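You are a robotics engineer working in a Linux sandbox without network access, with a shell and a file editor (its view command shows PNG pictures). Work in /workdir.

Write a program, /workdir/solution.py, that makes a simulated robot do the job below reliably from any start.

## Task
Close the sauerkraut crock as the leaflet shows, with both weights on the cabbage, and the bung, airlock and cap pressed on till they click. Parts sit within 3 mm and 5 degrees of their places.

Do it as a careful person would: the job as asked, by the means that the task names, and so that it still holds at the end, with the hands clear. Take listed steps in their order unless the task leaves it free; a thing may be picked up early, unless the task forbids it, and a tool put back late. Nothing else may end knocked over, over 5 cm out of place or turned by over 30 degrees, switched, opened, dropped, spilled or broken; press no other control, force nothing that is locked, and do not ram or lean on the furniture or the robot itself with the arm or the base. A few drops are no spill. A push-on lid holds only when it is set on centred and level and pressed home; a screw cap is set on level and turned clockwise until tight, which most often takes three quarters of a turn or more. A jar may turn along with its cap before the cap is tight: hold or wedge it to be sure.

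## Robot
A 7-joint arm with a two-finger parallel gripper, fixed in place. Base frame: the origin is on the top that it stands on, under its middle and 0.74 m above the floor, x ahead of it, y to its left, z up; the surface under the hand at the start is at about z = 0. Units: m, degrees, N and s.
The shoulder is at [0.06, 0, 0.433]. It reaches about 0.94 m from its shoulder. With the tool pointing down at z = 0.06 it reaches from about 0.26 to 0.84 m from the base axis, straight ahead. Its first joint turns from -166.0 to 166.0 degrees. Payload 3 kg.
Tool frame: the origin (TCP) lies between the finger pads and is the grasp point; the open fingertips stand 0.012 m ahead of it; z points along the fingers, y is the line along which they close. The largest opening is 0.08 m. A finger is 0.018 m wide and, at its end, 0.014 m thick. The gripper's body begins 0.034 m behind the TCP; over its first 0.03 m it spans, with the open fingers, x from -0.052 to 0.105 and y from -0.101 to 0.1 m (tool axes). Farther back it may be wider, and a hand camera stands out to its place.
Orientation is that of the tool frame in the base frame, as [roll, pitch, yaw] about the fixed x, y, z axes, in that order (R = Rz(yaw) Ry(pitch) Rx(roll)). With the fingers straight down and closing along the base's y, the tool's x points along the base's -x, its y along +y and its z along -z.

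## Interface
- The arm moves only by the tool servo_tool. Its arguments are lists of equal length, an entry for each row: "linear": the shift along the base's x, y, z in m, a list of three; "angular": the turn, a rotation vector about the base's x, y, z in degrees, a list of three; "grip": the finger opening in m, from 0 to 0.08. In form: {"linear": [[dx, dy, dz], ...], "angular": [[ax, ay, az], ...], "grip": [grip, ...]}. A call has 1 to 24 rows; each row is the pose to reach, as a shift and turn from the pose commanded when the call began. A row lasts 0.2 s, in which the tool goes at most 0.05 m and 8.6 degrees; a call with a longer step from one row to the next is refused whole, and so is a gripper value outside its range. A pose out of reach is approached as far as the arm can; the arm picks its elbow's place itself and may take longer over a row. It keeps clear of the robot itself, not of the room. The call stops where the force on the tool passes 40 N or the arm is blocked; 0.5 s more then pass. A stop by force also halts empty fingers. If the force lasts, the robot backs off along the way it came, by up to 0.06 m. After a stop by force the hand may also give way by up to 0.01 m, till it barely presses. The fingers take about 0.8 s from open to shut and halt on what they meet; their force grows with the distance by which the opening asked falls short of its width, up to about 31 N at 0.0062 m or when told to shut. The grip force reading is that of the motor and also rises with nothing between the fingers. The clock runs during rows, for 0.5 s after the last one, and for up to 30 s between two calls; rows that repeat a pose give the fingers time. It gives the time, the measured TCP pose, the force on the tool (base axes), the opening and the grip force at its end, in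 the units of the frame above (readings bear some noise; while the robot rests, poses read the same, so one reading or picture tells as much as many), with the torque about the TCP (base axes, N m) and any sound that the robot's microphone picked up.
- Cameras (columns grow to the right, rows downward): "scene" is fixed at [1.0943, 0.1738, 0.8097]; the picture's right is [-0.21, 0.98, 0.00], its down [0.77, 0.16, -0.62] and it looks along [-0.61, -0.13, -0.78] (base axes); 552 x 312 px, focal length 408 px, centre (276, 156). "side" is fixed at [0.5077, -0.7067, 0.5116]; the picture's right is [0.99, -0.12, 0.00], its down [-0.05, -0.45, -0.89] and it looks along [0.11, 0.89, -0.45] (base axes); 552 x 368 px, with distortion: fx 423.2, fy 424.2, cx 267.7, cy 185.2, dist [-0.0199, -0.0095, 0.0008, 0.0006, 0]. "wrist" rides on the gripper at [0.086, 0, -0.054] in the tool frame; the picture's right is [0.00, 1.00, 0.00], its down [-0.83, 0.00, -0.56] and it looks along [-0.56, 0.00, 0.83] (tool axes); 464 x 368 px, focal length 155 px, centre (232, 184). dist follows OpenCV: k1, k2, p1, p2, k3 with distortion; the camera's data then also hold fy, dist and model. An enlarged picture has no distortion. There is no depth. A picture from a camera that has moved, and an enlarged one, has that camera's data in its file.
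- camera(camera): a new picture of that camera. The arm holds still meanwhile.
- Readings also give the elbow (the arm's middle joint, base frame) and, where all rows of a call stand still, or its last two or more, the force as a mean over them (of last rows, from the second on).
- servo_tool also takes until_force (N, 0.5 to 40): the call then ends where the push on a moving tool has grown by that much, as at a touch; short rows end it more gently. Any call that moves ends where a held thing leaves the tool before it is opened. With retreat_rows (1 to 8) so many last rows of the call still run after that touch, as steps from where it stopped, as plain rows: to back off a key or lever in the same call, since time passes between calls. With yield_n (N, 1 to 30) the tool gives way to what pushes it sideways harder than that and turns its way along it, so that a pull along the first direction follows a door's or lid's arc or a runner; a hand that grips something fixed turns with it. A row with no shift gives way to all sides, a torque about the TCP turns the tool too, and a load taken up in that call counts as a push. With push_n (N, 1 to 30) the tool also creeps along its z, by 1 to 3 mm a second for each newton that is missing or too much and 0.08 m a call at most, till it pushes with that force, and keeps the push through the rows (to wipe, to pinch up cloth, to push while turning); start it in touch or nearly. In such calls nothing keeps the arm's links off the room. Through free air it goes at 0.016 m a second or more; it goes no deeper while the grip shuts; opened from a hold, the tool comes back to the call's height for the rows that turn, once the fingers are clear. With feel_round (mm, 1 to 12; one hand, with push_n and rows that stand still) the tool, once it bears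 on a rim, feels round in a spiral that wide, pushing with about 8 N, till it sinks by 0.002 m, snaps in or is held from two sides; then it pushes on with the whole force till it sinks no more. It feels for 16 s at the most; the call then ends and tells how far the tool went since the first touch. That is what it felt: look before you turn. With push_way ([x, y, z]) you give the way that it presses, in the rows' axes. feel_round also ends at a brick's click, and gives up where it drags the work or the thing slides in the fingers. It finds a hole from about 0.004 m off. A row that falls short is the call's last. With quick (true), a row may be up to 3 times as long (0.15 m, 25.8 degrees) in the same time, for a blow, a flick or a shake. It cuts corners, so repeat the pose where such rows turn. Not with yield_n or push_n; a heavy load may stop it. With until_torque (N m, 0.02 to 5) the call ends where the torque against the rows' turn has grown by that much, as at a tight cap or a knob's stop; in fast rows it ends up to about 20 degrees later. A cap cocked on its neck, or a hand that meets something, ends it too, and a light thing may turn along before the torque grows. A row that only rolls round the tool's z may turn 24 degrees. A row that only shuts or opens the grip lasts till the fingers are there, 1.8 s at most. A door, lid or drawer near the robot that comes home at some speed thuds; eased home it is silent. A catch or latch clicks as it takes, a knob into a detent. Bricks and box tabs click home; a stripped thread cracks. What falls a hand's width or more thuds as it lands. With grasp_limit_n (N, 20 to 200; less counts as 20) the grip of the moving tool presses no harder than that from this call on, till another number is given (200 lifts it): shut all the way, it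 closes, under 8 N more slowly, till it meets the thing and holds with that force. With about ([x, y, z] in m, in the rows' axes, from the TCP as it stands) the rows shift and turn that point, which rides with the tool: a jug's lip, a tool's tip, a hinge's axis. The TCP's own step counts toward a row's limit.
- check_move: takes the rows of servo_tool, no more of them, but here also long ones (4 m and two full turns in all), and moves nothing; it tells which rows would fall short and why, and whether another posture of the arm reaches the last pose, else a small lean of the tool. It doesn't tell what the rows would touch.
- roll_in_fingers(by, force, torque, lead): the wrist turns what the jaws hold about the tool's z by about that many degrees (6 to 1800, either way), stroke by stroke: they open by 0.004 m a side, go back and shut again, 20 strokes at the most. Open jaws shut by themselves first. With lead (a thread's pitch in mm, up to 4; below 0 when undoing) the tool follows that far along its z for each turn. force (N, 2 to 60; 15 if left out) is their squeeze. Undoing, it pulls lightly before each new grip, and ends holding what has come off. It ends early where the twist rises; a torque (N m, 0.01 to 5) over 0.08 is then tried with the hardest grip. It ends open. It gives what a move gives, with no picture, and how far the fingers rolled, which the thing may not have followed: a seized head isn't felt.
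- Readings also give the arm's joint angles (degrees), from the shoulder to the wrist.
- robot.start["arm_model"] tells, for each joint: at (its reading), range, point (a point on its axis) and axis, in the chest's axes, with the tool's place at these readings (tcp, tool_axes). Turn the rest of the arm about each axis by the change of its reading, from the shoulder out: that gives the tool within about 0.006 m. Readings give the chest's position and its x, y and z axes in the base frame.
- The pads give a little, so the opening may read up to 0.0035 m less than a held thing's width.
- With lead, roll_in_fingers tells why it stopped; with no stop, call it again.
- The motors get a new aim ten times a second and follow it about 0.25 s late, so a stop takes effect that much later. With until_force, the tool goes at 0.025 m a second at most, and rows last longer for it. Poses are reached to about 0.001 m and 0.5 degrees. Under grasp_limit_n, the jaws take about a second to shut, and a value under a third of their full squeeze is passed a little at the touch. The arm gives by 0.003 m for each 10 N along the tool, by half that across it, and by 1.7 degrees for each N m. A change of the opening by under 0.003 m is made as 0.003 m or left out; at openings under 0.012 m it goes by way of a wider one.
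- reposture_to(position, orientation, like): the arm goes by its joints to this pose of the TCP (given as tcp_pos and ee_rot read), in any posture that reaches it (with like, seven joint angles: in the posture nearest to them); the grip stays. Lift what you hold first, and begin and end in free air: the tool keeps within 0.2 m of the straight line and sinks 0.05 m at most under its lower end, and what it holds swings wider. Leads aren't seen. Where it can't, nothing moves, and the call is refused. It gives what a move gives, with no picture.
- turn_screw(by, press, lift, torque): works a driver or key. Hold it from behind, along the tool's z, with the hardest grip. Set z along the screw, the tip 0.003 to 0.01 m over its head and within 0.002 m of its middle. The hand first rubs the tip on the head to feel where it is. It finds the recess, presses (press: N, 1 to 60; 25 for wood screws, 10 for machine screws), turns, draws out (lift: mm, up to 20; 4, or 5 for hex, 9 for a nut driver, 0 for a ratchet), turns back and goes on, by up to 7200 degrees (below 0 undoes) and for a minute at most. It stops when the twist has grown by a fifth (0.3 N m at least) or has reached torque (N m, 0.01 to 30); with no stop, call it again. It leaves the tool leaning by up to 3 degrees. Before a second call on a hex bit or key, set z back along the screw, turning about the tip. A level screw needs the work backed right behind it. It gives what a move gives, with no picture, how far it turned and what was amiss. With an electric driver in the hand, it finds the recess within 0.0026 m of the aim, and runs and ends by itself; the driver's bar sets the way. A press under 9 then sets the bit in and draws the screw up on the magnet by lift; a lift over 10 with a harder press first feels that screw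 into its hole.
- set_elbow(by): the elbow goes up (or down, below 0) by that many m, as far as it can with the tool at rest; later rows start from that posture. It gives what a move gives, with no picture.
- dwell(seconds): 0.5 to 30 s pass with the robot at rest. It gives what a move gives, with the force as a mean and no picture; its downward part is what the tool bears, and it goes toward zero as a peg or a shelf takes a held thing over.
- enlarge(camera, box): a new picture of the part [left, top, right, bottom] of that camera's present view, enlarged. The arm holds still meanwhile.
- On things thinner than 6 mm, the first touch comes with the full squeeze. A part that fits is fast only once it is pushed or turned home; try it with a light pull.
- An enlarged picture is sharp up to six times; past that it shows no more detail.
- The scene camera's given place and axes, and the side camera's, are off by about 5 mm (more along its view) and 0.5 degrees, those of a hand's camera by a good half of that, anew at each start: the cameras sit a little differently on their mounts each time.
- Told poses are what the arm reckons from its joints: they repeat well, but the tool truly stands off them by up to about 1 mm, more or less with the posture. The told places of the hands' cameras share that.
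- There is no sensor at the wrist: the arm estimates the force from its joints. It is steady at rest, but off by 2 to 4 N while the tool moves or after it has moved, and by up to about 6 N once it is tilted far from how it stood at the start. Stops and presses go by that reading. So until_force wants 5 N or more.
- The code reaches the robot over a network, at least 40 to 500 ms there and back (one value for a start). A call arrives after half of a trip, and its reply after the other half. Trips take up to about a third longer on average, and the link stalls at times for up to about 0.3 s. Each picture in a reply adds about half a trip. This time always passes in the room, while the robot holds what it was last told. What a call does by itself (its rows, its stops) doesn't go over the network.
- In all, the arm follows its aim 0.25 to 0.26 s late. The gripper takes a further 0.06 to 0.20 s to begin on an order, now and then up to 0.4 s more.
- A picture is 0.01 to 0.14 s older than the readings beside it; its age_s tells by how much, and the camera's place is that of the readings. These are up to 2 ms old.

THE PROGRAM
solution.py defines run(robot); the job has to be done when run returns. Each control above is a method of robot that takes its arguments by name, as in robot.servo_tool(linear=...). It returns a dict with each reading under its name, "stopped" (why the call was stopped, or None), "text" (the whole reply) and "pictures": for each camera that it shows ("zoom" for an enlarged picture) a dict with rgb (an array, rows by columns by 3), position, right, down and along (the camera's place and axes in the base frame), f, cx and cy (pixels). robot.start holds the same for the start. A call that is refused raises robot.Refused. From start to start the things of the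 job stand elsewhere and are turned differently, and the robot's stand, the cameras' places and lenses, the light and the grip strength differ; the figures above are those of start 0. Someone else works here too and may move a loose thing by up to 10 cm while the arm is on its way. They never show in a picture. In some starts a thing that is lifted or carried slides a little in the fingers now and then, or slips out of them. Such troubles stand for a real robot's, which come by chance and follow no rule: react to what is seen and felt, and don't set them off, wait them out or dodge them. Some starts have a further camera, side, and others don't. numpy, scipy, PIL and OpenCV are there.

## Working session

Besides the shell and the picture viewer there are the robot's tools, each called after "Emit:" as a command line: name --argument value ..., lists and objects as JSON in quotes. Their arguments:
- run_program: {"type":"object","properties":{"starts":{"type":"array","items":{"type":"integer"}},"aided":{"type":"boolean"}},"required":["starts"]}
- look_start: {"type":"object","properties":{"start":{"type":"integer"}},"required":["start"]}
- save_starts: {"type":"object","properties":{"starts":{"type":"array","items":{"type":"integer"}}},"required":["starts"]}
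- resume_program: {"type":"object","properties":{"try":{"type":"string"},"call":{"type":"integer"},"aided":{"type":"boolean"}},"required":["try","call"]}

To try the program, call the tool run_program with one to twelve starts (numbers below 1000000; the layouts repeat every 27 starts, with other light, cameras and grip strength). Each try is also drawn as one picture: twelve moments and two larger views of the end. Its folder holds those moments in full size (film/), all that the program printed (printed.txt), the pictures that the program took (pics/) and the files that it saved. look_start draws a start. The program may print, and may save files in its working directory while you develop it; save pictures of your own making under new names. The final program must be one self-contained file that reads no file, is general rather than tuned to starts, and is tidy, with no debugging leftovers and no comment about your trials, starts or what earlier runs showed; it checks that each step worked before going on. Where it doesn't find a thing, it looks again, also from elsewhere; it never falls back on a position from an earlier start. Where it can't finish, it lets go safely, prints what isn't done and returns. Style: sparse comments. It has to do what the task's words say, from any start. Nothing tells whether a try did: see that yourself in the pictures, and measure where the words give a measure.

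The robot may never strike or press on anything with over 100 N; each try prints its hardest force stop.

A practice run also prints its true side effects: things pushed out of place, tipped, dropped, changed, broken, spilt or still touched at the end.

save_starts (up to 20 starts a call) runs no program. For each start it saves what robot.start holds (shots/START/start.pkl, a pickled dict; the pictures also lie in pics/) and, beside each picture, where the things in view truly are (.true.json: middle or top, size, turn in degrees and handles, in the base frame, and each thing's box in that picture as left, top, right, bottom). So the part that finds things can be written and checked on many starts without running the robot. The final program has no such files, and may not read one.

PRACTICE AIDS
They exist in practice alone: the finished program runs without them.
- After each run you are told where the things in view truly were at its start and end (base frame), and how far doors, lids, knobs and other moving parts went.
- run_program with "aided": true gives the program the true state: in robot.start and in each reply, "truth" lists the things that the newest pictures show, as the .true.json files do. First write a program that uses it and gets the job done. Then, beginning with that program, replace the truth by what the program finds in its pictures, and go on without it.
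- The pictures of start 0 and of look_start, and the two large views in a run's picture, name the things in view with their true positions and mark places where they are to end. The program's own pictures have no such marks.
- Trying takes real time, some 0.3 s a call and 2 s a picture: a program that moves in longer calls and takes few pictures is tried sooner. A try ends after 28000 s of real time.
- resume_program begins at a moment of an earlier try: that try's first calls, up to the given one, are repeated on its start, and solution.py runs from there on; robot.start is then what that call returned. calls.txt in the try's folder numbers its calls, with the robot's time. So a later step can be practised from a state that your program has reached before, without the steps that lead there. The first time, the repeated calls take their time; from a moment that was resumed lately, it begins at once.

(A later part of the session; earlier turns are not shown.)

```bash
cd /workdir && cat src/f_job.py
```

```text
ORDER = ("weight", "weight", "cover", "bung", "airlock", "bell", "cap")
PRESSED = ("bung", "airlock", "cap")
SQUEEZE = {"weight": 200, "cover": 200, "bung": 22, "airlock": 26, "bell": 22, "cap": 22}
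# kind: what it is set on, its seat in that thing's frame, and how far above that it may be let go (mm)
SEATS = {"weight": ("crock", (28, 0, 72), 0), "cover": ("crock", (0, 0, 108), 0), "bung": ("cover", (0, 0, 15.5), 8),
         "airlock": ("bung", (0, 0, 10), 0), "bell": ("airlock", (0, 0, 39), 36), "cap": ("airlock", (0, 0, 80), 0)}
# kind: the merit from which a look from afar is believed, and the one needed from close by
BELIEF = {"crock": (.45, .5), "leaflet": (.42, .42), "large board": (.48, .45), "small board": (.42, .45),
          "socket": (.55, .45), "weight": (.55, .45), "cover": (.45, .45), "bung": (.5, .45), "airlock": (.45, .33),
          "bell": (.6, .4), "cap": (.5, .45)}


class Job(Planner):
    def __init__(self, robot):
        super().__init__(robot)
        self.stack = []
        self.table = None
        self.carried = None
        self.attempts = 0

    def known(self, kind):
        return [t for t in self.things if t.kind == kind]

    def host(self, kind):
        return next(t for t in self.stack if t.kind == SEATS[kind][0])

    def calibrate(self):
        """Finds how the wrist camera sits on its mount, from where it sees the finger pads."""
        self.set_grip(.04)
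        view = self.photo(apply(self.tool, np.array([-.03 * Y, .03 * Y])), .02)
        view.hand = None
        guess = Thing("pads", self.tool, pads(self.opening))
        starts = [guess.at(self.tool @ frame(np.array(by) * 3 * MM)) for by in itertools.product((-1, 1), repeat=3)]
        seen = max((fit(t, [view], doubt(3, .01)) for t in starts), key=lambda t: t.merit)
        if seen.merit > .4:
            self.lens = frame(-(inv(self.tool) @ seen.pose)[:3, 3])
        self.set_grip(.08)

    def survey(self):
        """Finds the crock, the leaflet and the boards from high up, then the parts round each board."""
        unseen = Thing("unseen")
        self.things.append(unseen)
        self.shift(Z * max(0, .45 - self.tool[2, 3]))
        bearing = azimuth(self.tool[:3, 3] - self.arm.foot)
        for aside in (0, -35, 35, -70, 70, -105, 105):
            spot = self.arm.foot + .48 * heading(bearing + aside)
            self.face(spot, .62, toward=self.arm.foot - spot)
            if self.table is None:
                self.calibrate()
            view = self.photo()
            self.table = np.median(view.colour(spot + np.random.default_rng(0).uniform(-.25, .25, (900, 3)) * (1, 1, 0)), 0)[:2]
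            crock = next(iter(seek("crock", view, spot, .9, [], self.table)), None)
            if crock and crock.merit > .3:
                view = self.picture_of(crock, .03)
                crock = best_reading(fit(crock, [view], doubt((4, 4, 1), .1)), [view], [])
                if crock.merit > BELIEF["crock"][0]:
                    break
        else:
            raise Trouble("the crock is not to be seen")
        self.things.append(crock)
        self.stack.append(crock)
        self.find_fixtures(unseen)
        for board, kinds in (("large board", ("cover", "weight", "weight")),
                             ("small board", ("socket", "cap", "bung", "airlock", "bell"))):
            for spot in [t.pose[:3, 3] for t in self.known(board)]:
                self.face(spot, .36)
                view = self.photo(spot, .23)
                self.correct(self.known(board)[0], [view], doubt((4, 4, 1), (.2, .2, 2)))
                for kind in kinds:
                    self.adopt(kind, view, spot, .44)
        for kind in ("cover", "weight", "cap", "bung", "airlock", "bell"):
            while len(self.known(kind)) < ORDER.count(kind):
                self.find(kind)

    def find_fixtures(self, unseen):
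        middle = self.stack[0].pose[:3, 3] * (1, 1, 0)
        out = unit(middle - self.arm.foot)
        for toward in (-out, np.cross(Z, out), np.cross(out, Z), out):
            self.face(middle, .62, toward=toward)
            view = self.photo()
            around = middle + np.random.default_rng(0).uniform(-.3, .3, (1500, 3)) * (1, 1, 0)
            self.table = np.median(view.colour(around[view.sees(around)]), 0)[:2]
            for kind, span in (("leaflet", .34), ("large board", .7), ("small board", .7)):
                if not self.known(kind):
                    self.adopt(kind, view, middle, span)
            if all(self.known(kind) for kind in ("leaflet", "large board", "small board")):
                break
        if not self.known("leaflet"):
            raise Trouble("the leaflet is not to be seen, so the arm cannot keep clear of it")
        self.things.remove(unseen)

    def adopt(self, kind, view, spot, span):
        others = [t for t in self.things if t.kind != "unseen"]
        found = seek(kind, view, spot * (1, 1, 0), span, others, self.table)
        if found and kind in FIXTURES and found[0].merit > .25:
            close = self.picture_of(found[0])
            found = [fit(found[0], [close], doubt((3, 3, 1), (.2, .2, 1.5)), others)]
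        if found and found[0].merit > BELIEF[kind][0]:
            self.things.append(found[0])

    def around(self, thing):
        """All else that could hide the thing, with what the hand holds."""
        return self.besides(thing) + ([self.held.at(self.tool @ self.held.pose)] if self.held else [])

    def correct(self, thing, views, spread):
        """Moves the thing to where the pictures show it, if they do."""
        seen = fit(thing, views, spread, self.around(thing))
        if seen.merit > BELIEF[thing.kind][1]:
            thing.pose = seen.pose
        return seen.merit > BELIEF[thing.kind][1]

    def inspect(self, thing):
        """Measures the thing closely from above and from a side; tells whether it was there."""
        others, needed = self.besides(thing), BELIEF[thing.kind][1]
        distance = .13 + .6 * thing.shape.size
        aim = thing.top if thing.axis[2] > .7 else thing.centre
        self.face(aim, distance, subject=thing)
        above = self.picture_of(thing, .02)
        seen = fit(thing, [above], doubt(3.5, (.2, .2, 2) if thing.kind == "crock" else 5), others, tries=3)
        if seen.merit < .7 * needed:
            return False
        toward = None
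        if abs(seen.axis[2]) < .7:
            toward = max(seen.axis, -seen.axis, key=lambda way: clearance(
                others, seen.centre + np.outer((.04, .07, .1), unit(way + Z))).sum() - .01 * way @ unit(aim - self.arm.foot))
        sunk = thing.kind in ("weight", "bell") and thing.centre[2] > .07
        self.face(aim, distance, 22 if sunk else 42, toward, thing)
        seen = best_reading(seen, [above, self.picture_of(seen)], others)
        if seen.merit < needed:
            return False
        thing.pose, thing.views, thing.merit = seen.pose, seen.views, seen.merit
        return True

    def find(self, kind, near=None):
        """Looks for a part from one place after another, beginning where it was last."""
        middle = self.stack[0].pose[:3, 3] * (1, 1, 0)
        boards = [(t.pose[:3, 3] * (1, 1, 0), .44) for t in self.things if "board" in t.kind]
        spots = boards if kind in ("weight", "cover") else boards[::-1]
        spots.append((middle + Z * (.123 if len(self.stack) > 3 else .072), .15))
        spots += [(middle + radius * heading(a), .36) for radius, step in ((.16, 90), (.36, 45)) for a in range(0, 360, step)]
        if near is not None:
            spots = sorted([(near * (1, 1, 0), .34)] + spots, key=lambda s: np.linalg.norm(s[0] - near))
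        for spot, span in spots:
            try:
                self.face(spot, .18 + .4 * span)
            except Trouble:
                continue
            for thing in seek(kind, self.photo(spot, .55 * span), spot, span, self.things, self.table)[:2]:
                if thing.merit > .55 * BELIEF[kind][0] and self.inspect(thing) and clash(thing, self.things) < 4 * MM:
                    self.things.append(thing)
                    return thing
        raise Trouble(f"the {kind} is not to be seen")

    def locate(self, kind):
        """The next part of that kind, freshly measured."""
        loose = [t for t in self.known(kind) if t not in self.stack]
        part = max(loose, key=lambda t: t.centre[2] - .01 * np.linalg.norm(t.centre - self.arm.foot), default=None)
        if part and self.inspect(part):
            return part
        self.things = self.besides(part)
        return self.find(kind, part and part.centre)

    def follow_crock(self):
        """Checks where the crock stands; if it was moved, all that is on it went along."""
        crock = self.stack[0]
        middle = crock.pose[:3, 3] * (1, 1, 0)
        for toward in heading(azimuth(self.arm.foot - middle) + np.array([0, 70, -70])):
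            self.face(crock.centre, .42, 30, toward, crock)
            views = [self.photo(crock.centre, .2)]
            seen = fit(crock, views, doubt((2, 2, .5), (.1, .1, 1)), self.around(crock))
            if seen.merit > .7 * BELIEF["crock"][1] and np.linalg.norm(seen.centre - crock.centre) < 4 * MM:
                return
            others = [t for t in self.around(crock) if t not in self.stack]
            for seen in seek("crock", views[0], middle, .26, others, None)[:1]:
                seen = best_reading(seen.at(frame(seen.pose[:3, 3], crock.pose[:3, :3])), views, others)
                if seen.merit > .7 * BELIEF["crock"][1]:
                    moved = seen.pose @ inv(crock.pose)
                    for thing in self.stack:
                        thing.pose = moved @ thing.pose
                    return

    def seats(self, kind):
        base = levelled(self.host(kind).pose)
        seats = base @ turn(Z, np.array([0, 180] if kind == "weight" else [0])) @ frame(np.array(SEATS[kind][1]) * MM)
        taken = [t for t in self.stack if t.kind == kind]
        return seats[clearance(taken, seats[:, :3, 3] + .02 * Z) > .01]

    def misfit(self, part):
        """How far the part is from its seat: sideways and upward (mm), tilted and turned (degrees)."""
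        host = self.host(part.kind)
        if np.linalg.norm(part.centre - host.top) < .06:
            self.correct(host, part.views, doubt(1.5, .3))
        off = min(inv(self.seats(part.kind)) @ part.pose, key=lambda T: np.linalg.norm(T[:3, 3]))
        aside, up = np.split(apply(off, part.shape.centre)[0] - part.shape.centre, [2])
        turned = abs(azimuth(off[:3, 0])) if part.kind == "weight" else 0
        return np.linalg.norm(aside) / MM, up[0] / MM, angle(off[:3, 2], Z), turned

    def holds(self, held):
        return .6 * thickness(held) < self.opening < thickness(held) + 2.5 * MM

    def pick(self, part, tool, opening, shift, posture):
        self.set_grip(opening)
        self.travel(posture)
        seen = fit(part, [self.picture_of(part)], doubt(1.2, 1), self.besides(part), tries=0)
        if seen.merit < .75 * BELIEF[part.kind][1]:
            raise Trouble(f"the {part.kind} is no longer where it was")
        tool = frame(seen.centre - part.centre) @ tool
        part.pose = seen.pose
        self.slide(frame(.75 * shift) @ tool)
        if not self.slide(tool, .004, until_force=8):
            self.slide(tool)
        elif np.linalg.norm(self.tool[:3, 3] - tool[:3, 3]) > 2.5 * MM:
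            self.shift(shift)
            raise Trouble(f"the hand met something on its way to the {part.kind}")
        self.set_grip(0, grasp_limit_n=SQUEEZE[part.kind])
        if not self.holds(part.at(inv(self.tool) @ part.pose)):
            self.set_grip(opening)
            self.shift(shift)
            raise Trouble(f"the {part.kind} was not caught")
        self.things = self.besides(part)
        self.carried, self.held, self.attempts = part, part.at(inv(self.tool) @ part.pose), 0
        if self.shift(self.way_out(self.tool, self.joints, self.opening, self.things, self.held)[1], .012):
            raise Trouble(self.reply["stopped"])
        self.measure_held()

    def measure_held(self):
        """Finds how the part sits in the fingers now; a soft one may be squashed between them."""
        view = self.picture_of(self.held.at(self.tool @ self.held.pose), .008)
        kind, width, readings = self.held.kind, thickness(self.held), []
        for narrowed in (1, .1 + .9 * self.opening / width)[:1 + (self.opening < width - 2 * MM)]:
            squash = inv(self.held.pose) @ np.diag([1, narrowed, 1, 1]) @ self.held.pose
            for scale in (1, 2.5):
                spread = scale * doubt((2, .6, 2), (1.5, 4, 3), self.tool)
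                seen = fit(self.held.at(self.tool @ self.held.pose @ squash), [view], spread)
                readings.append((seen.merit, inv(self.tool) @ seen.pose @ inv(squash)))
        merit, pose = max(readings, key=lambda r: r[0])
        if merit < BELIEF[kind][1]:
            raise Trouble(f"the {kind} does not sit in the fingers as expected")
        self.held = self.held.at(pose)

    def sight(self, host):
        """The shift from where the host was thought to be to where the camera sees it from here."""
        mark = self.host("bung") if host.kind == "bung" else host
        before = mark.centre
        if not self.correct(mark, [self.picture_of(mark)], doubt((2, 2, 1), .2)):
            raise Trouble(f"the {host.kind} is no longer where it was")
        if mark is not host:
            host.pose = frame(mark.centre - before) @ host.pose
        return mark.centre - before

    def place(self, seats, drop, host=None):
        """Carries the held part to one of the seats, lines it up by sight and sets it down, if the hand can."""
        kind = self.held.kind
        cost, seat, _, posture = self.choose_place(self.held, seats, drop)
        if not np.isfinite(cost):
            return False
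        self.travel(posture)
        for _ in range(4):
            self.measure_held()
            if host:
                seat = frame(self.sight(host)) @ seat
            if kind != "weight":
                seat = frame(seat[:3, 3]) @ levelled(frame(R=(self.tool @ self.held.pose)[:3, :3]), seat[:3, 2])
            look = self.look_pose(self.held, seat, self.things)
            swing = Rot.from_matrix((look @ inv(self.tool))[:3, :3]).magnitude()
            if swing < .03 and np.linalg.norm((look - self.tool)[:3, 3]) < 4 * MM:
                break
            if hand_room(look, self.opening, self.things, self.held) < 4 * MM or self.slide(look, .012):
                raise Trouble(f"the {kind} could not be lined up")
        self.lower(seat, drop)
        return True

    def lower(self, seat, drop):
        part, opening = self.carried, thickness(self.held) + 8 * MM
        tool = seat @ inv(self.held.pose)
        heights = np.arange(0, drop + 3.5 * MM, .5 * MM)
        free = hand_room(frame(np.outer(heights, Z)) @ tool, opening, self.things) > 1.3 * MM
        if not free.any():
            raise Trouble(f"the hand would not fit over the {part.kind}'s place")
        height = heights[free.argmax()]
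        entry = frame(Z * (max(self.headroom(self.held, seat, self.things), height) + 5 * MM)) @ tool
        over = frame(Z * max(0, (self.tool - entry)[2, 3])) @ entry
        clicks = self.clicks
        if any(self.slide(pose, .012) for pose in (over, entry, entry)):
            raise Trouble(self.reply["stopped"])
        self.slide(frame(Z * (height if height else -2.5 * MM)) @ tool, 1.2 * MM, until_force=7)
        short = (self.tool - tool)[2, 3] - height
        if short > 3.5 * MM:
            self.slide(over, .012)
            raise Trouble(f"the {part.kind} stopped {short / MM:.0f} mm short of its place")
        self.let_go(opening)
        part.pose = frame(Z * (seat - part.pose)[2, 3]) @ part.pose
        part.clicked, part.presses = self.clicks > clicks, 0

    def let_go(self, opening):
        self.carried.pose = self.tool @ self.held.pose
        self.set_grip(opening)
        self.things.append(self.carried)
        self.carried = self.held = None
        self.shift(self.way_out(self.tool, self.joints, opening, self.things)[1], .008)

    def press(self, part):
        """Presses on the part with the fingertips, ever harder, till it clicks."""
        opening = .022 if part.kind == "airlock" else 0
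        tools = frame(part.top + .04 * Z) @ facing(np.arange(0, 360, 20))
        q, strain = self.arm.postures(tools, self.things)
        cost = strain + .2 * np.abs(q - self.joints).sum(1) + 100 * (.03 - hand_room(tools, opening, self.things))
        self.set_grip(opening)
        self.travel(q[np.argmin(cost)])
        if not self.correct(part, [self.picture_of(part)], doubt(1.2, 1)):
            raise Trouble(f"the {part.kind} is no longer where it was")
        touch = frame(part.top + .012 * Z, tools[np.argmin(cost), :3, :3])
        self.slide(frame(4 * MM * Z) @ touch)
        clicks, rest = self.clicks, self.reply["ft_force"][2]
        for _ in range(24):
            self.note(self.robot.servo_tool(linear=[[0, 0, -1.2 * MM]], angular=[[0, 0, 0]], grip=[self.grip]))
            if self.clicks > clicks or self.reply["stopped"] or self.reply["ft_force"][2] - rest > 32:
                break
        part.clicked, part.presses = self.clicks > clicks, part.presses + 1
        self.slide(frame(.04 * Z) @ touch, .012)

    def push(self, part, tool, opening, shift, posture, stroke):
        part.pushes += 1
        self.set_grip(opening)
        self.travel(posture)
        if not self.slide(tool, .004, until_force=8):
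            self.shift(stroke, .004, until_force=10)
            part.pose = frame(unit(stroke) * max(0, unit(stroke) @ (self.tool - tool)[:3, 3] - .012)) @ part.pose
            self.shift(-.1 * stroke)
        self.shift(self.way_out(self.tool, self.joints, opening, self.besides(part))[1], .012)

    def fetch(self, part):
        """Picks the part so that it can go to its seat; else moves it, or a neighbour in its way, to a better place."""
        grip = self.choose_grip(part, self.seats(part.kind), SEATS[part.kind][2] * MM)
        if grip:
            return self.pick(part, *grip)
        near = [t for t in self.besides(part, *self.stack) if t.kind in ORDER and np.linalg.norm(t.centre - part.centre) < .1]
        for thing in [part] + sorted(near, key=lambda t: np.linalg.norm(t.centre - part.centre)):
            for seats in self.spare_seats(thing) if thing is part or self.inspect(thing) else ():
                grip = self.choose_grip(thing, seats, 4 * MM)
                if grip:
                    return self.pick(thing, *grip)
        stroke = part.centre[2] < .06 and self.choose_push(part)
        if not stroke:
            raise Trouble(f"the {part.kind} cannot be grasped")
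        self.push(part, *stroke)

    def deliver(self, wanted):
        """Sets the held part on its seat; if it is not its turn or that fails, on a board."""
        part = self.carried
        self.attempts += 1
        if part.kind == wanted and self.attempts <= 3:
            if self.place(self.seats(wanted), SEATS[wanted][2] * MM, self.host(wanted)):
                part.placings += 1
                return
        if not any(self.place(seats, 4 * MM) for seats in self.spare_seats(part)):
            raise Trouble(f"the {part.kind} cannot be set down as it is held")

    def step(self):
        wanted = ORDER[len(self.stack) - 1]
        if self.held:
            return self.deliver(wanted)
        self.set_grip(.08)
        part = self.locate(wanted)
        aside, up, tilt, turned = self.misfit(part)
        ease = 2 if part.clicked else min(1.4, .8 + .2 * part.placings)
        if wanted in PRESSED and not part.clicked and part.presses < 2 and aside < 3 and -3 < up < 6 and tilt < 7:
            self.press(part)
        elif aside < 2 * ease and abs(up) < 2 * ease and tilt < 3.5 * ease and turned < 3 * ease:
            self.stack.append(part)
        else:
            self.fetch(part)

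    def recover(self):
        """Frees the hand and checks whatever the trouble may have changed."""
        lost = None
        if self.held:
            self.set_grip(0)
            if not self.holds(self.held):
                lost = self.held.at(self.tool @ self.held.pose)
                self.carried = self.held = None
        if hand_room(self.tool, self.opening, self.things, self.held) < .015:
            self.shift(self.way_out(self.tool, self.joints, self.opening, self.things, self.held)[1], .012)
        if not self.held:
            self.set_grip(.08)
        self.follow_crock()
        if lost:
            self.find(lost.kind, lost.centre)
            del self.stack[1 if len(self.stack) < 4 else -1:]

    def finish(self):
        self.survey()
        self.inspect(self.stack[0])
        troubles, shaken = 0, False
        for _ in range(70):
            if len(self.stack) > len(ORDER) or troubles > 14:
                break
            try:
                if shaken:
                    shaken = False
                    self.recover()
                self.step()
            except Trouble as trouble:
                print(f"Trying again: {trouble}.")
                troubles, shaken = troubles + 1, True
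        self.face(self.stack[0].top, .5)


def run(robot):
    Job(robot).finish()
```

```bash
cd /workdir && cat src/c_arm.py src/d_robot.py src/e_plan.py
```

```text
class Arm:
    """Kinematics from the robot's own arm model, for many postures at once."""
    SEEDS = np.radians([[0, 20, 0, 110, 0, 60, 0], [-30, 30, 40, 110, -50, 70, 0], [30, 30, -40, 110, 50, 70, 0],
                        [-20, 30, 20, 110, 80, 70, 0], [20, 30, -20, 110, -80, 70, 0]])
    RADII = np.array([70] * 2 + [60] * 6 + [55] * 3 + [60, 48, 52, 52]) * MM

    def __init__(self, start):
        model, chest = start["arm_model"], np.array(start["chest position"])
        self.at, self.axis, self.point = np.radians(model["at"]), unit(model["axis"]), model["point"] + chest
        self.low, self.high = np.radians(model["range"]).T
        self.tool = frame(model["tcp"] + chest, Rot.from_matrix(np.transpose(model["tool_axes"])).as_matrix())
        self.foot = self.point[0] * (1, 1, 0)

    def forward(self, q):
        """Tool poses, and a point and the direction of each joint's axis."""
        T, points, axes = frame(np.zeros((len(q), 3))), [], []
        for i, (point, axis) in enumerate(zip(self.point, self.axis)):
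            points.append(T[:, :3, :3] @ point + T[:, :3, 3])
            axes.append(T[:, :3, :3] @ axis)
            T = T @ twisted(np.eye(4), np.outer(q[:, i] - self.at[i], np.r_[0, 0, 0, axis]), point)
        return T @ self.tool, np.stack(points, 1), np.stack(axes, 1)

    def balls(self, q):
        """Tool poses and the centres of balls that cover the links."""
        T, points, axes = self.forward(q)
        shoulder, elbow, wrist = points[:, 1], points[:, 3], points[:, 5]
        centres = [shoulder + out * axes[:, 2] for out in (.17, .26)] + [elbow + s * axes[:, 3] for s in (-.055, .055)]
        centres += [wrist - back * axes[:, 4] for back in (.35, .29, .23, .17)]
        centres += [wrist + .075 * axes[:, 5] - back * axes[:, 4] for back in (0, .07, .14)]
        centres += [wrist] + [T[:, :3, 3] - back * T[:, :3, 2] for back in (.15, .2, .25)]
        return T, np.stack(centres, 1)

    def strain(self, q):
        """How awkward the postures are, and the slope of that."""
        low, high = np.maximum(0, .4 - (q - self.low)), np.maximum(0, .4 - (self.high - q))
        w = np.array([0, 0, .5, 0, .15, 0, 0])
        return (w * q ** 2 + 15 * (low ** 2 + high ** 2)).sum(-1), 2 * w * q + 30 * (high - low)

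    def solve(self, goals, q, relax=False):
        """Postures for the goals, starting from q; with relax they also drift to less awkward ones."""
        q, steps = np.array(q), 40 if relax else 16
        for k in range(steps):
            T, points, axes = self.forward(q)
            swing = Rot.from_matrix(goals[:, :3, :3] @ T[:, :3, :3].transpose(0, 2, 1)).as_rotvec()
            error = np.c_[goals[:, :3, 3] - T[:, :3, 3], .25 * swing]
            J = np.concatenate([np.cross(axes, T[:, None, :3, 3] - points), .25 * axes], 2)
            drift = -.08 * self.strain(q)[1] * (relax and k < steps - 8)
            rest = error - np.einsum("nij,ni->nj", J, drift)
            A = J.transpose(0, 2, 1) @ J + (1e-4 + .05 * (error ** 2).sum(1))[:, None, None] * np.eye(6)
            step = drift + (J @ np.linalg.solve(A, rest[..., None]))[..., 0]
            q += step / np.maximum(1, np.abs(step).max(1, keepdims=True) / .4)
            wraps = relax and k < 12
            if wraps:
                middle = (self.low[6] + self.high[6]) / 2
                q[:, 6] = (q[:, 6] - middle + np.pi) % (2 * np.pi) - np.pi + middle
            q[:, :7 - wraps] = np.clip(q, self.low + .03, self.high - .03)[:, :7 - wraps]
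        return q, np.linalg.norm(error, axis=1) < .5 * MM

    def postures(self, goals, things):
        """For each goal the least awkward posture that keeps the links clear, and its strain (inf if none)."""
        q, many = np.tile(self.SEEDS, (len(goals), 1)), np.repeat(goals, len(self.SEEDS), 0)
        q[:, 0] += np.radians(azimuth(many[:, :3, 3] - self.foot))
        q, reached = self.solve(many, q, relax=True)
        room = self.link_room(self.balls(q)[1], things)
        cost = np.where(reached & (room > 8 * MM), self.strain(q)[0] + 20 * (.03 - room), np.inf)
        best = cost.reshape(len(goals), -1).argmin(1) + len(self.SEEDS) * np.arange(len(goals))
        return q[best], cost[best]

    def link_room(self, centres, things):
        things = [t for t in things if t.kind not in ("stand", "unseen")]
        return np.minimum((np.minimum(clearance(things, centres, .11), centres[..., 2]) - self.RADII).min(-1), .03)


def skin(solids, step):
    """Points on the surfaces of convex solids."""
    points = []
    for solid in solids:
        for a, b, c in solid.corners[ConvexHull(solid.corners).simplices]:
            n = int(max(np.linalg.norm(b - a), np.linalg.norm(c - a), np.linalg.norm(c - b)) / step) + 2
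            points += [a + (i * (b - a) + j * (c - a)) / n for i in range(n + 1) for j in range(n + 1 - i)]
    points = np.vstack([s.corners for s in solids] + [points])
    return points[np.unique(np.round(points / step), axis=0, return_index=True)[1]]


PALM_SKIN = np.vstack([skin(PALM, 14 * MM)] + [s.corners for s in PALM])
FINGER_SKIN = np.vstack([skin(fingers(0), 5 * MM)] + [s.corners for s in fingers(0)])
FINGER_SIDE = np.where(FINGER_SKIN[:, 1:2] < 0, -Y, Y)


def gap(points, tools, things, cutoff=.03):
    """Least distance from these tool-frame points to the things and the table, for each tool pose."""
    p = apply(tools, points)
    if not p.size:
        return np.zeros(p.shape[:-2])
    low, high = p.reshape(-1, 3).min(0) - cutoff, p.reshape(-1, 3).max(0) + cutoff
    spans = [t.corners for t in things]
    near = [t for t, c in zip(things, spans) if (c.min(0) < high).all() and (c.max(0) > low).all()]
    return np.minimum(clearance(near, p, cutoff), p[..., 2]).min(-1)


def hand_room(tools, opening, things, held=None):
    """Clearance of the hand and of what it holds; the gripper's body is granted less than it has."""
    room = np.minimum(gap(PALM_SKIN, tools, things, .033) - 3 * MM,
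                      gap(FINGER_SKIN + FINGER_SIDE * opening / 2, tools, things))
    return room if held is None else np.minimum(room, gap(held.corners, tools, things))


def facing(yaw, pitch=0):
    """Tool pointing down with its camera toward yaw, then pitched so that the camera rises."""
    return turn(Z, yaw) @ turn(X, 180) @ turn(Y, pitch)


def route(arm, start, goal, room):
    """Postures to pass through so that straight joint moves stay clear; room(tools) gives the hand's clearance."""
    ends = np.array([start, goal])
    tools = arm.forward(ends)[0]
    stops = []
    for q, tool in zip(ends, tools):
        out = unit((tool[:3, 3] - arm.foot) * (1, 1, 0))
        shifts = [up * Z + by * out for up in (.05, .12, .22, .34) for by in (0, -up / 2, up / 2)]
        raised, reached = arm.solve(frame(shifts) @ tool, np.tile(q, (len(shifts), 1)))
        high = np.r_[np.radians([azimuth(out), 0, 0, 95, 0, 85]), q[6]]
        stops.append([None, *raised[reached], high])
    ways = [np.array([q for q in (start, a, b, goal) if q is not None]) for a, b in itertools.product(*stops)]
    ways.sort(key=lambda w: (np.abs(np.diff(w, axis=0)) @ (1, 1, .7, 1, .4, .4, .2)).sum() + .15 * len(w))
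    tightest = room(ends)
    legs = {}

    def slack(a, b):
        key = a.tobytes() + b.tobytes()
        if key not in legs:
            q = np.linspace(a, b, 3 + int(np.abs(b - a).max() / .05))
            away = np.linalg.norm(arm.forward(q)[0][:, None, :3, 3] - tools[:, :3, 3], axis=2)
            legs[key] = (room(q) - np.minimum(.022, (.7 * tightest - MM + .2 * away).min(1))).min()
        return legs[key]

    return next((way[1:] for way in ways if all(slack(a, b) > 0 for a, b in zip(way, way[1:]))), None)


class Trouble(Exception):
    """A step did not go as expected; look again and retry."""


class NoWay(Trouble):
    """The arm found no way to a posture."""


class Body:
    """The robot's motions and pictures, with what it knows to be around it."""

    def __init__(self, robot):
        self.robot, self.arm = robot, Arm(robot.start)
        self.things = [Thing("stand")]
        self.held = None
        self.grip = .08
        self.lens = np.eye(4)
        self.clicks = 0
        self.note(robot.start)

    def note(self, reply):
        self.reply = reply
        self.tool = frame(reply["tcp_pos"], Rot.from_euler("xyz", reply["ee_rot"], degrees=True).as_matrix())
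        self.joints, self.opening = np.radians(reply["joint angles"]), reply["gripper_width"]
        heard = " ".join(line for line in reply["text"].splitlines() if line.startswith("heard"))
        self.clicks += "snap" in heard or "click" in heard
        return reply

    def besides(self, *things):
        return [t for t in self.things if not any(t is other for other in things)]

    def slide(self, goal, step=.03, **options):
        """Straight to the tool pose; tells whether the call was stopped on the way."""
        shift = goal[:3, 3] - self.tool[:3, 3]
        swing = Rot.from_matrix(goal[:3, :3] @ self.tool[:3, :3].T).as_rotvec(degrees=True)
        count = int(max(np.linalg.norm(shift) / step, np.linalg.norm(swing) / 6)) + 1
        for done in range(0, count, 24):
            share = np.arange(1, min(24, count - done) + 1)[:, None] / count
            self.note(self.robot.servo_tool(linear=(share * shift).tolist(), angular=(share * swing).tolist(),
                                            grip=[self.grip] * len(share), **options))
            if self.reply["stopped"]:
                return True
        return False

    def shift(self, by, step=.03, **options):
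        return self.slide(frame(by) @ self.tool, step, **options)

    def set_grip(self, opening, **options):
        self.grip = float(np.clip(opening, 0, .08))
        self.note(self.robot.servo_tool(linear=[[0, 0, 0]], angular=[[0, 0, 0]], grip=[self.grip], **options))

    def room(self, q):
        tools, balls = self.arm.balls(q)
        return np.minimum(hand_room(tools, self.opening, self.things, self.held), self.arm.link_room(balls, self.things))

    def travel(self, goal):
        """By the joints to that posture, round whatever is in the way."""
        way = route(self.arm, self.joints, goal, self.room)
        if way is None:
            raise NoWay("no clear way for the arm")
        for stop in way:
            for q in np.linspace(self.joints, stop, 2 + int(np.abs((stop - self.joints) * (1, 1, 1, 1, 1, 1, .4)).max() / .9))[1:]:
                tool = self.arm.forward(q[None])[0][0]
                try:
                    self.note(self.robot.reposture_to(
                        position=tool[:3, 3].tolist(), like=np.degrees(q).tolist(),
                        orientation=Rot.from_matrix(tool[:3, :3]).as_euler("xyz", degrees=True).tolist()))
                except self.robot.Refused as refusal:
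                    raise NoWay(f"move refused: {refusal}")
                if self.reply["stopped"]:
                    raise Trouble(self.reply["stopped"])

    def view_of(self, picture, wrist=True):
        axes = Rot.from_matrix(np.array([picture["right"], picture["down"], picture["along"]]).T).as_matrix()
        camera, hand = frame(picture["position"], axes), None
        if wrist:
            self.tool = camera @ inv(MOUNT)
            camera, hand = self.tool @ self.lens @ MOUNT, self.hand(self.tool)
        return View(picture["rgb"], camera, picture["f"], (picture["cx"] - .5, picture["cy"] - .5), hand)

    def hand(self, tool):
        return Thing("hand", tool, Shape(PALM[:1] + fingers(self.opening)))

    def photo(self, points=None, margin=0.):
        """A wrist picture, enlarged to show these points with that margin round them."""
        if points is not None:
            v = apply(inv(self.tool @ self.lens @ MOUNT), np.atleast_2d(points))
            depth = np.maximum(v[:, 2:], .02)
            uv, pad = WRIST_FOCAL * v[:, :2] / depth + WRIST_SIZE / 2, WRIST_FOCAL * margin / depth
            low, high = (uv - pad).min(0), (uv + pad).max(0)
            zoom = min(5.5, 3.5 * depth.mean() / MM / WRIST_FOCAL, 1 / ((high - low) / WRIST_SIZE).max())
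            half = WRIST_SIZE / 2 / zoom
            if zoom > 1.06:
                middle = np.clip((low + high) / 2, half, WRIST_SIZE - half)
                box = np.round(np.r_[middle - half, middle + half]).astype(int).tolist()
                return self.view_of(self.robot.enlarge(camera="wrist", box=box)["pictures"]["zoom"])
        return self.view_of(self.robot.camera(camera="wrist")["pictures"]["wrist"])

    def picture_of(self, thing, margin=.012):
        return self.photo(thing.corners, margin)

    def face(self, point, distance, slant=0, toward=None, subject=None):
        """Brings the camera to look at the point from about that distance, slant degrees from overhead."""
        options = np.array([(yaw, tip, far) for yaw in range(0, 360, 20) for tip in (-30, -15, 0, 15, 30)
                            for far in (1, 1.3)])
        tools = facing(options[:, 0], 34.23 - slant - options[:, 1])
        cameras = tools @ MOUNT
        tools[:, :3, 3] = point - cameras[:, :3, 2] * distance * options[:, 2:] - cameras[:, :3, 3]
        cost = np.abs(options[:, 1]) / 12 + 4 * (options[:, 2] - 1)
        eyes = (tools @ MOUNT)[:, :3, 3]
        if toward is not None:
            cost += angle((eyes - point) * (1, 1, 0), toward * (1, 1, 0)) / 25
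        blocked = clearance(self.besides(subject), np.linspace(point + .012 * Z, eyes, 40)[3:], .012).min(0)
        cost += 3 * (.012 - blocked.clip(0)) / .012
        free = hand_room(tools, self.opening, self.things, self.held) > .025
        if not free.any():
            raise Trouble("no place to look from")
        q, strain = self.arm.postures(tools[free], self.things)
        cost = cost[free] + .5 * strain + .25 * np.abs(q - self.joints).sum(1)
        for choice in np.argsort(cost)[:min(4, np.isfinite(cost).sum())]:
            try:
                return self.travel(q[choice])
            except NoWay:
                continue
        raise Trouble("no place to look from")


# kind: its handles, each a width, the stretch of the axis that the pads may take and the best place on it (mm)
HANDLES = {"weight": [(20, 14, 31, 26)], "cover": [(44, 16, 33, 29)], "bung": [(30, 2, 28, 26)],
           "airlock": [(38, 38, 88, 56), (9.6, 1, 18, 9)], "bell": [(23, 1, 41, 39)], "cap": [(46, 0, 11, 12)]}
EXITS = np.vstack([Z, unit(circle(.5, 1, 8)[0])])


def thickness(held):
    """The width of the handle that lies between the pads."""
    along = inv(held.pose)[2, 3] / MM
    return min(HANDLES[held.kind], key=lambda h: abs(along - np.clip(along, h[1], h[2])))[0] * MM


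def grips(part, handle):
    """Tool poses that would hold the part by that handle, with a cost, cheapest first."""
    width, low, high, best = np.array(handle) * MM
    lies = abs(part.axis[2]) < .7
    spin, pitch = np.mgrid[0:360:5 if lies else 15, -175:181:5].reshape(2, -1)
    spin = spin + azimuth(part.pose[2, :2]) * lies
    steep = angle((part.pose @ facing(spin, pitch))[:, :3, 2], -Z) < 56
    spin, pitch = spin[steep], pitch[steep]
    index, height, back = np.array(list(itertools.product(
        range(len(spin)), np.linspace(low + 4 * MM, high + 5 * MM, 10), np.arange(0, 11, 2.5) * MM))).T
    spin, pitch = spin[index.astype(int)], pitch[index.astype(int)]
    local = frame(np.outer(height, Z)) @ facing(spin, pitch) @ frame(np.outer(back, -Z))
    tools = part.pose @ local
    x, _, z = np.moveaxis(apply(inv(local), np.outer(np.arange(low, high, MM), Z)), -1, 0) / MM
    contact = np.clip(np.minimum(8.5 - np.abs(x), np.minimum(z + 7, 11.3 - z)) / 3, 0, 1).sum(1)
    cost = (np.abs(pitch - 70 * lies) / 25 + angle(tools[:, :3, 2], -Z) / 60 + 3 * np.abs(tools[:, 2, 1])
            + (back / .006) ** 2 + 2 * np.abs(height - best) / (high - low) + np.maximum(0, 9 - contact) / 3)
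    corners = np.vstack([solid.corners for solid in PALM + fingers(width + 6 * MM)])
    above = (tools[:, 2, :3] @ corners.T).min(1) + tools[:, 2, 3] > MM
    order = np.argsort(cost)
    order = order[((contact > 4.5) & above & ((back == 0) | (np.abs(local[:, 2, 2]) < .9)))[order]]
    return tools[order], cost[order]


class Planner(Body):
    """Chooses grasps and ways to set things down that the arm can reach without touching anything."""

    def way_out(self, tool, q, opening, things, held=None, length=.055):
        """The best straight way from a tight place: its clearance, its shift and the posture at its end."""
        shifts = np.vstack([-tool[:3, 2], EXITS]) * length
        room = hand_room(frame(np.linspace(.12, 1, 7)[:, None, None] * shifts) @ tool, opening, things, held)
        ends, reached = self.arm.solve(frame(shifts) @ tool, np.tile(q, (len(shifts), 1)))
        room = np.minimum(room.min(0), .4 * room[-1])
        liking = np.r_[1.5 * (held is None), 1.2, np.zeros(len(EXITS) - 1)] * MM
        best = np.argmax(np.where(reached, np.minimum(room, 5 * MM) + liking, -1))
        return room[best] if reached[best] else -1, shifts[best], ends[best]

    def reachable_grips(self, part):
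        """Batch by batch, the grasps with room for hand and arm: cost, tool pose, opening and posture of each."""
        margins = np.array([7, 5, 3]) * MM
        for handle in HANDLES[part.kind]:
            width, (all_tools, all_costs), waiting = handle[0] * MM, grips(part, handle), np.zeros(0, int)
            for first in range(0, len(all_tools), 300):
                roomy = hand_room(all_tools[first:first + 300], width + 2 * margins[-1], self.things) > MM
                waiting = np.r_[waiting, first + np.flatnonzero(roomy)]
                if not len(waiting) or (len(waiting) < 120 and first + 300 < len(all_tools)):
                    continue
                tools, cost, waiting = all_tools[waiting], all_costs[waiting], waiting[:0]
                rooms = np.array([hand_room(tools, width + 2 * margin, self.things) for margin in margins])
                margin = margins[(rooms.clip(max=4 * MM) + .1 * margins[:, None]).argmax(0)]
                q, strain = self.arm.postures(tools, self.things)
                cost += .5 * strain + np.maximum(0, 4 - rooms.max(0) / MM) / 3 + (margins[0] - margin) / .004
                order = np.argsort(cost)[:np.isfinite(cost).sum()]
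                yield zip(cost[order], tools[order], width + 2 * margin[order], q[order])

    def choose_grip(self, part, seats, drop):
        """A grasp (tool, opening, approach shift, posture before it) from which the part can go to a seat."""
        placing, good, budget = {}, [], 150
        for batch in self.reachable_grips(part):
            for cost, tool, opening, q in batch:
                held = part.at(inv(tool) @ part.pose)
                key = tuple((held.pose[:3] * (30 * (part.kind == "weight"), 0, 30, 300)).round().ravel())
                if key not in placing:
                    placing[key] = self.choose_place(held, seats, drop, part)[0]
                if np.isfinite(placing[key]):
                    budget -= 1
                    way_in, shift, before = self.way_out(tool, q, opening, self.things)
                    if way_in > MM and self.way_out(tool, q, thickness(held), self.besides(part), held)[0] > -MM:
                        good.append((cost + placing[key], tool, opening, shift, before))
                if len(good) == 10 or not budget:
                    break
            if good or not budget:
                break
        return min(good, key=lambda g: g[0])[1:] if good else None

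    def choose_place(self, held, seats, drop, part=None):
        """Cost, seat, height above it to let go at, and posture to look from, for the best way to set a held part."""
        things = self.besides(part)
        opening = thickness(held) + 8 * MM
        if held.kind != "weight":
            seats = (seats[:, None] @ turn(Z, np.arange(0, 360, 15))).reshape(-1, 4, 4)
        seats = seats[angle((seats @ inv(held.pose))[:, :3, 2], -Z) < 100]
        if not len(seats):
            return np.inf, None, None, None
        tools = seats @ inv(held.pose)
        heights = np.arange(0, drop + MM, 2 * MM)
        free = hand_room(frame(heights[:, None, None] * Z) @ tools, opening, things) > 1.8 * MM
        height = heights[free.argmax(0)]
        tools = frame(np.outer(height, Z)) @ tools
        looks = np.array([self.look_pose(held, seat, things) for seat in seats])
        body = gap(PALM_SKIN, tools, things)
        usable = np.flatnonzero(free.any(0) & (hand_room(np.linspace(tools, looks, 4)[1:], opening, things).min(0) > 2 * MM)
                                & (hand_room(looks, opening, things, held) > 8 * MM))
        if not len(usable):
            return np.inf, None, None, None
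        q, strain = self.arm.postures(looks[usable], things)
        lower, reached = self.arm.solve(tools[usable], q)
        reached &= self.arm.link_room(self.arm.balls(lower)[1], things) > 8 * MM
        cost = np.where(reached, .3 * (strain + self.arm.strain(lower)[0]), np.inf)
        cost += height[usable] / .012 + (.03 - body[usable]) / .015 + .05 * np.abs(q - self.joints).sum(1) * (part is None)
        best = np.argmin(cost)
        return cost[best], seats[usable[best]], height[usable[best]], q[best]

    @staticmethod
    def headroom(held, seat, things):
        """How far above its seat the part has to be to clear what stands under and round it."""
        corners = held.at(seat).corners
        tops = [t.corners[:, 2].max() for t in things if t.kind not in ("leaflet", "stand")
                and np.linalg.norm((t.centre - seat[:3, 3])[:2]) < .045]
        return max(0, max(tops, default=0) - corners[:, 2].min())

    def look_pose(self, held, seat, things):
        """The tool pose over the seat from which the camera sees both the part and where it goes."""
        tool = seat @ inv(held.pose)
        shift = Z * (self.headroom(held, seat, things) + .028)
        if held.kind == "cover":
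            shift += .05 * Z - .08 * unit(tool[:3, 0] * (1, 1, 0))
        return frame(shift) @ tool

    def spare_seats(self, part):
        """Free places on the boards where the part could rest: those for standing, then those for lying."""
        others = [t for t in self.besides(part) if "board" not in t.kind]
        shares = np.array(list(itertools.product((-.4, 0, .4), (-.6, -.3, 0, .3, .6), [1])))
        spots = np.vstack([apply(t.pose, t.shape.high * shares) for t in self.things if "board" in t.kind])
        cost = np.abs(np.linalg.norm(spots - self.arm.foot, axis=1) - .48) - 3 * clearance(others, spots + .025 * Z, .12)
        for tilt in {"airlock": [90], "weight": [0], "cover": [0]}.get(part.kind, [0, 90]):
            seats = []
            for spot in spots[np.argsort(cost)[:2]]:
                for stance in turn(Z, azimuth(self.arm.foot - spot) + np.array([0, -50, 50, 180])) @ turn(Y, tilt):
                    rest = part.at(stance)
                    rest = part.at(frame(spot - np.r_[rest.centre[:2], rest.corners[:, 2].min()]) @ stance)
                    if clearance(others, rest.corners).min() > 8 * MM:
                        seats.append(rest.pose)
            if seats:
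                yield np.array(seats)

    def choose_push(self, part):
        """A stroke with a fingertip (tool, opening, approach shift, posture, stroke) that brings the part into the open."""
        others, rng = self.besides(part), np.random.default_rng(part.pushes)
        tall = [t for t in others if t.kind in ("crock", "leaflet", "stand")]

        def openness(p):
            reach = np.linalg.norm((p - self.arm.foot)[..., :2], axis=-1)
            return clearance(tall, p * (1, 1, 0) + .06 * Z, .09) - np.maximum(0, np.abs(reach - .5) - .22)

        strokes = .045 * heading(np.arange(0, 360, 15))
        swept = part.corners + MM * Z + np.linspace(.2, 1, 5)[:, None, None, None] * strokes[:, None]
        gain = openness(part.centre + strokes) - openness(part.centre)
        gain -= 5 * np.maximum(0, -clearance(others, swept).min((0, 2)) - MM)
        for stroke in strokes[np.argsort(-gain)[:12]]:
            for opening in (0, .08):
                count, way = 1500, unit(stroke)
                tools = turn(Z, rng.uniform(0, 360, count)) @ turn(Y, rng.uniform(0, 50, count)) @ facing(rng.uniform(0, 360, count))
                tips = np.outer(rng.choice((-1, 1), count), Y) * (opening > 0) * .047 + .009 * Z
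                behind = ((part.centre - part.corners) @ way).max() + rng.uniform(.008, .022, count)
                places = part.centre - np.outer(behind, way) + np.outer(rng.uniform(-4, 3, count) * MM, Z)
                tools[:, :3, 3] = places - np.einsum("nij,nj->ni", tools[:, :3, :3], tips)
                tools = tools[hand_room(tools, opening, self.things) > 1.5 * MM][:200]
                length = stroke + .012 * way
                path = frame(np.linspace(.25, 1, 4)[:, None, None] * length) @ tools
                tools = tools[hand_room(path, opening, others).min(0) > 1.5 * MM] if len(tools) else tools
                if not len(tools):
                    continue
                q, strain = self.arm.postures(tools, self.things)
                cost = np.where(self.arm.solve(frame(length) @ tools, q)[1], strain, np.inf)
                cost += angle(tools[:, :3, 2], -Z) / 30
                for i in np.argsort(cost)[:min(8, np.isfinite(cost).sum())]:
                    room, shift, before = self.way_out(tools[i], q[i], opening, self.things)
                    if room > MM:
                        return tools[i], opening, shift, before, length
        return None
```

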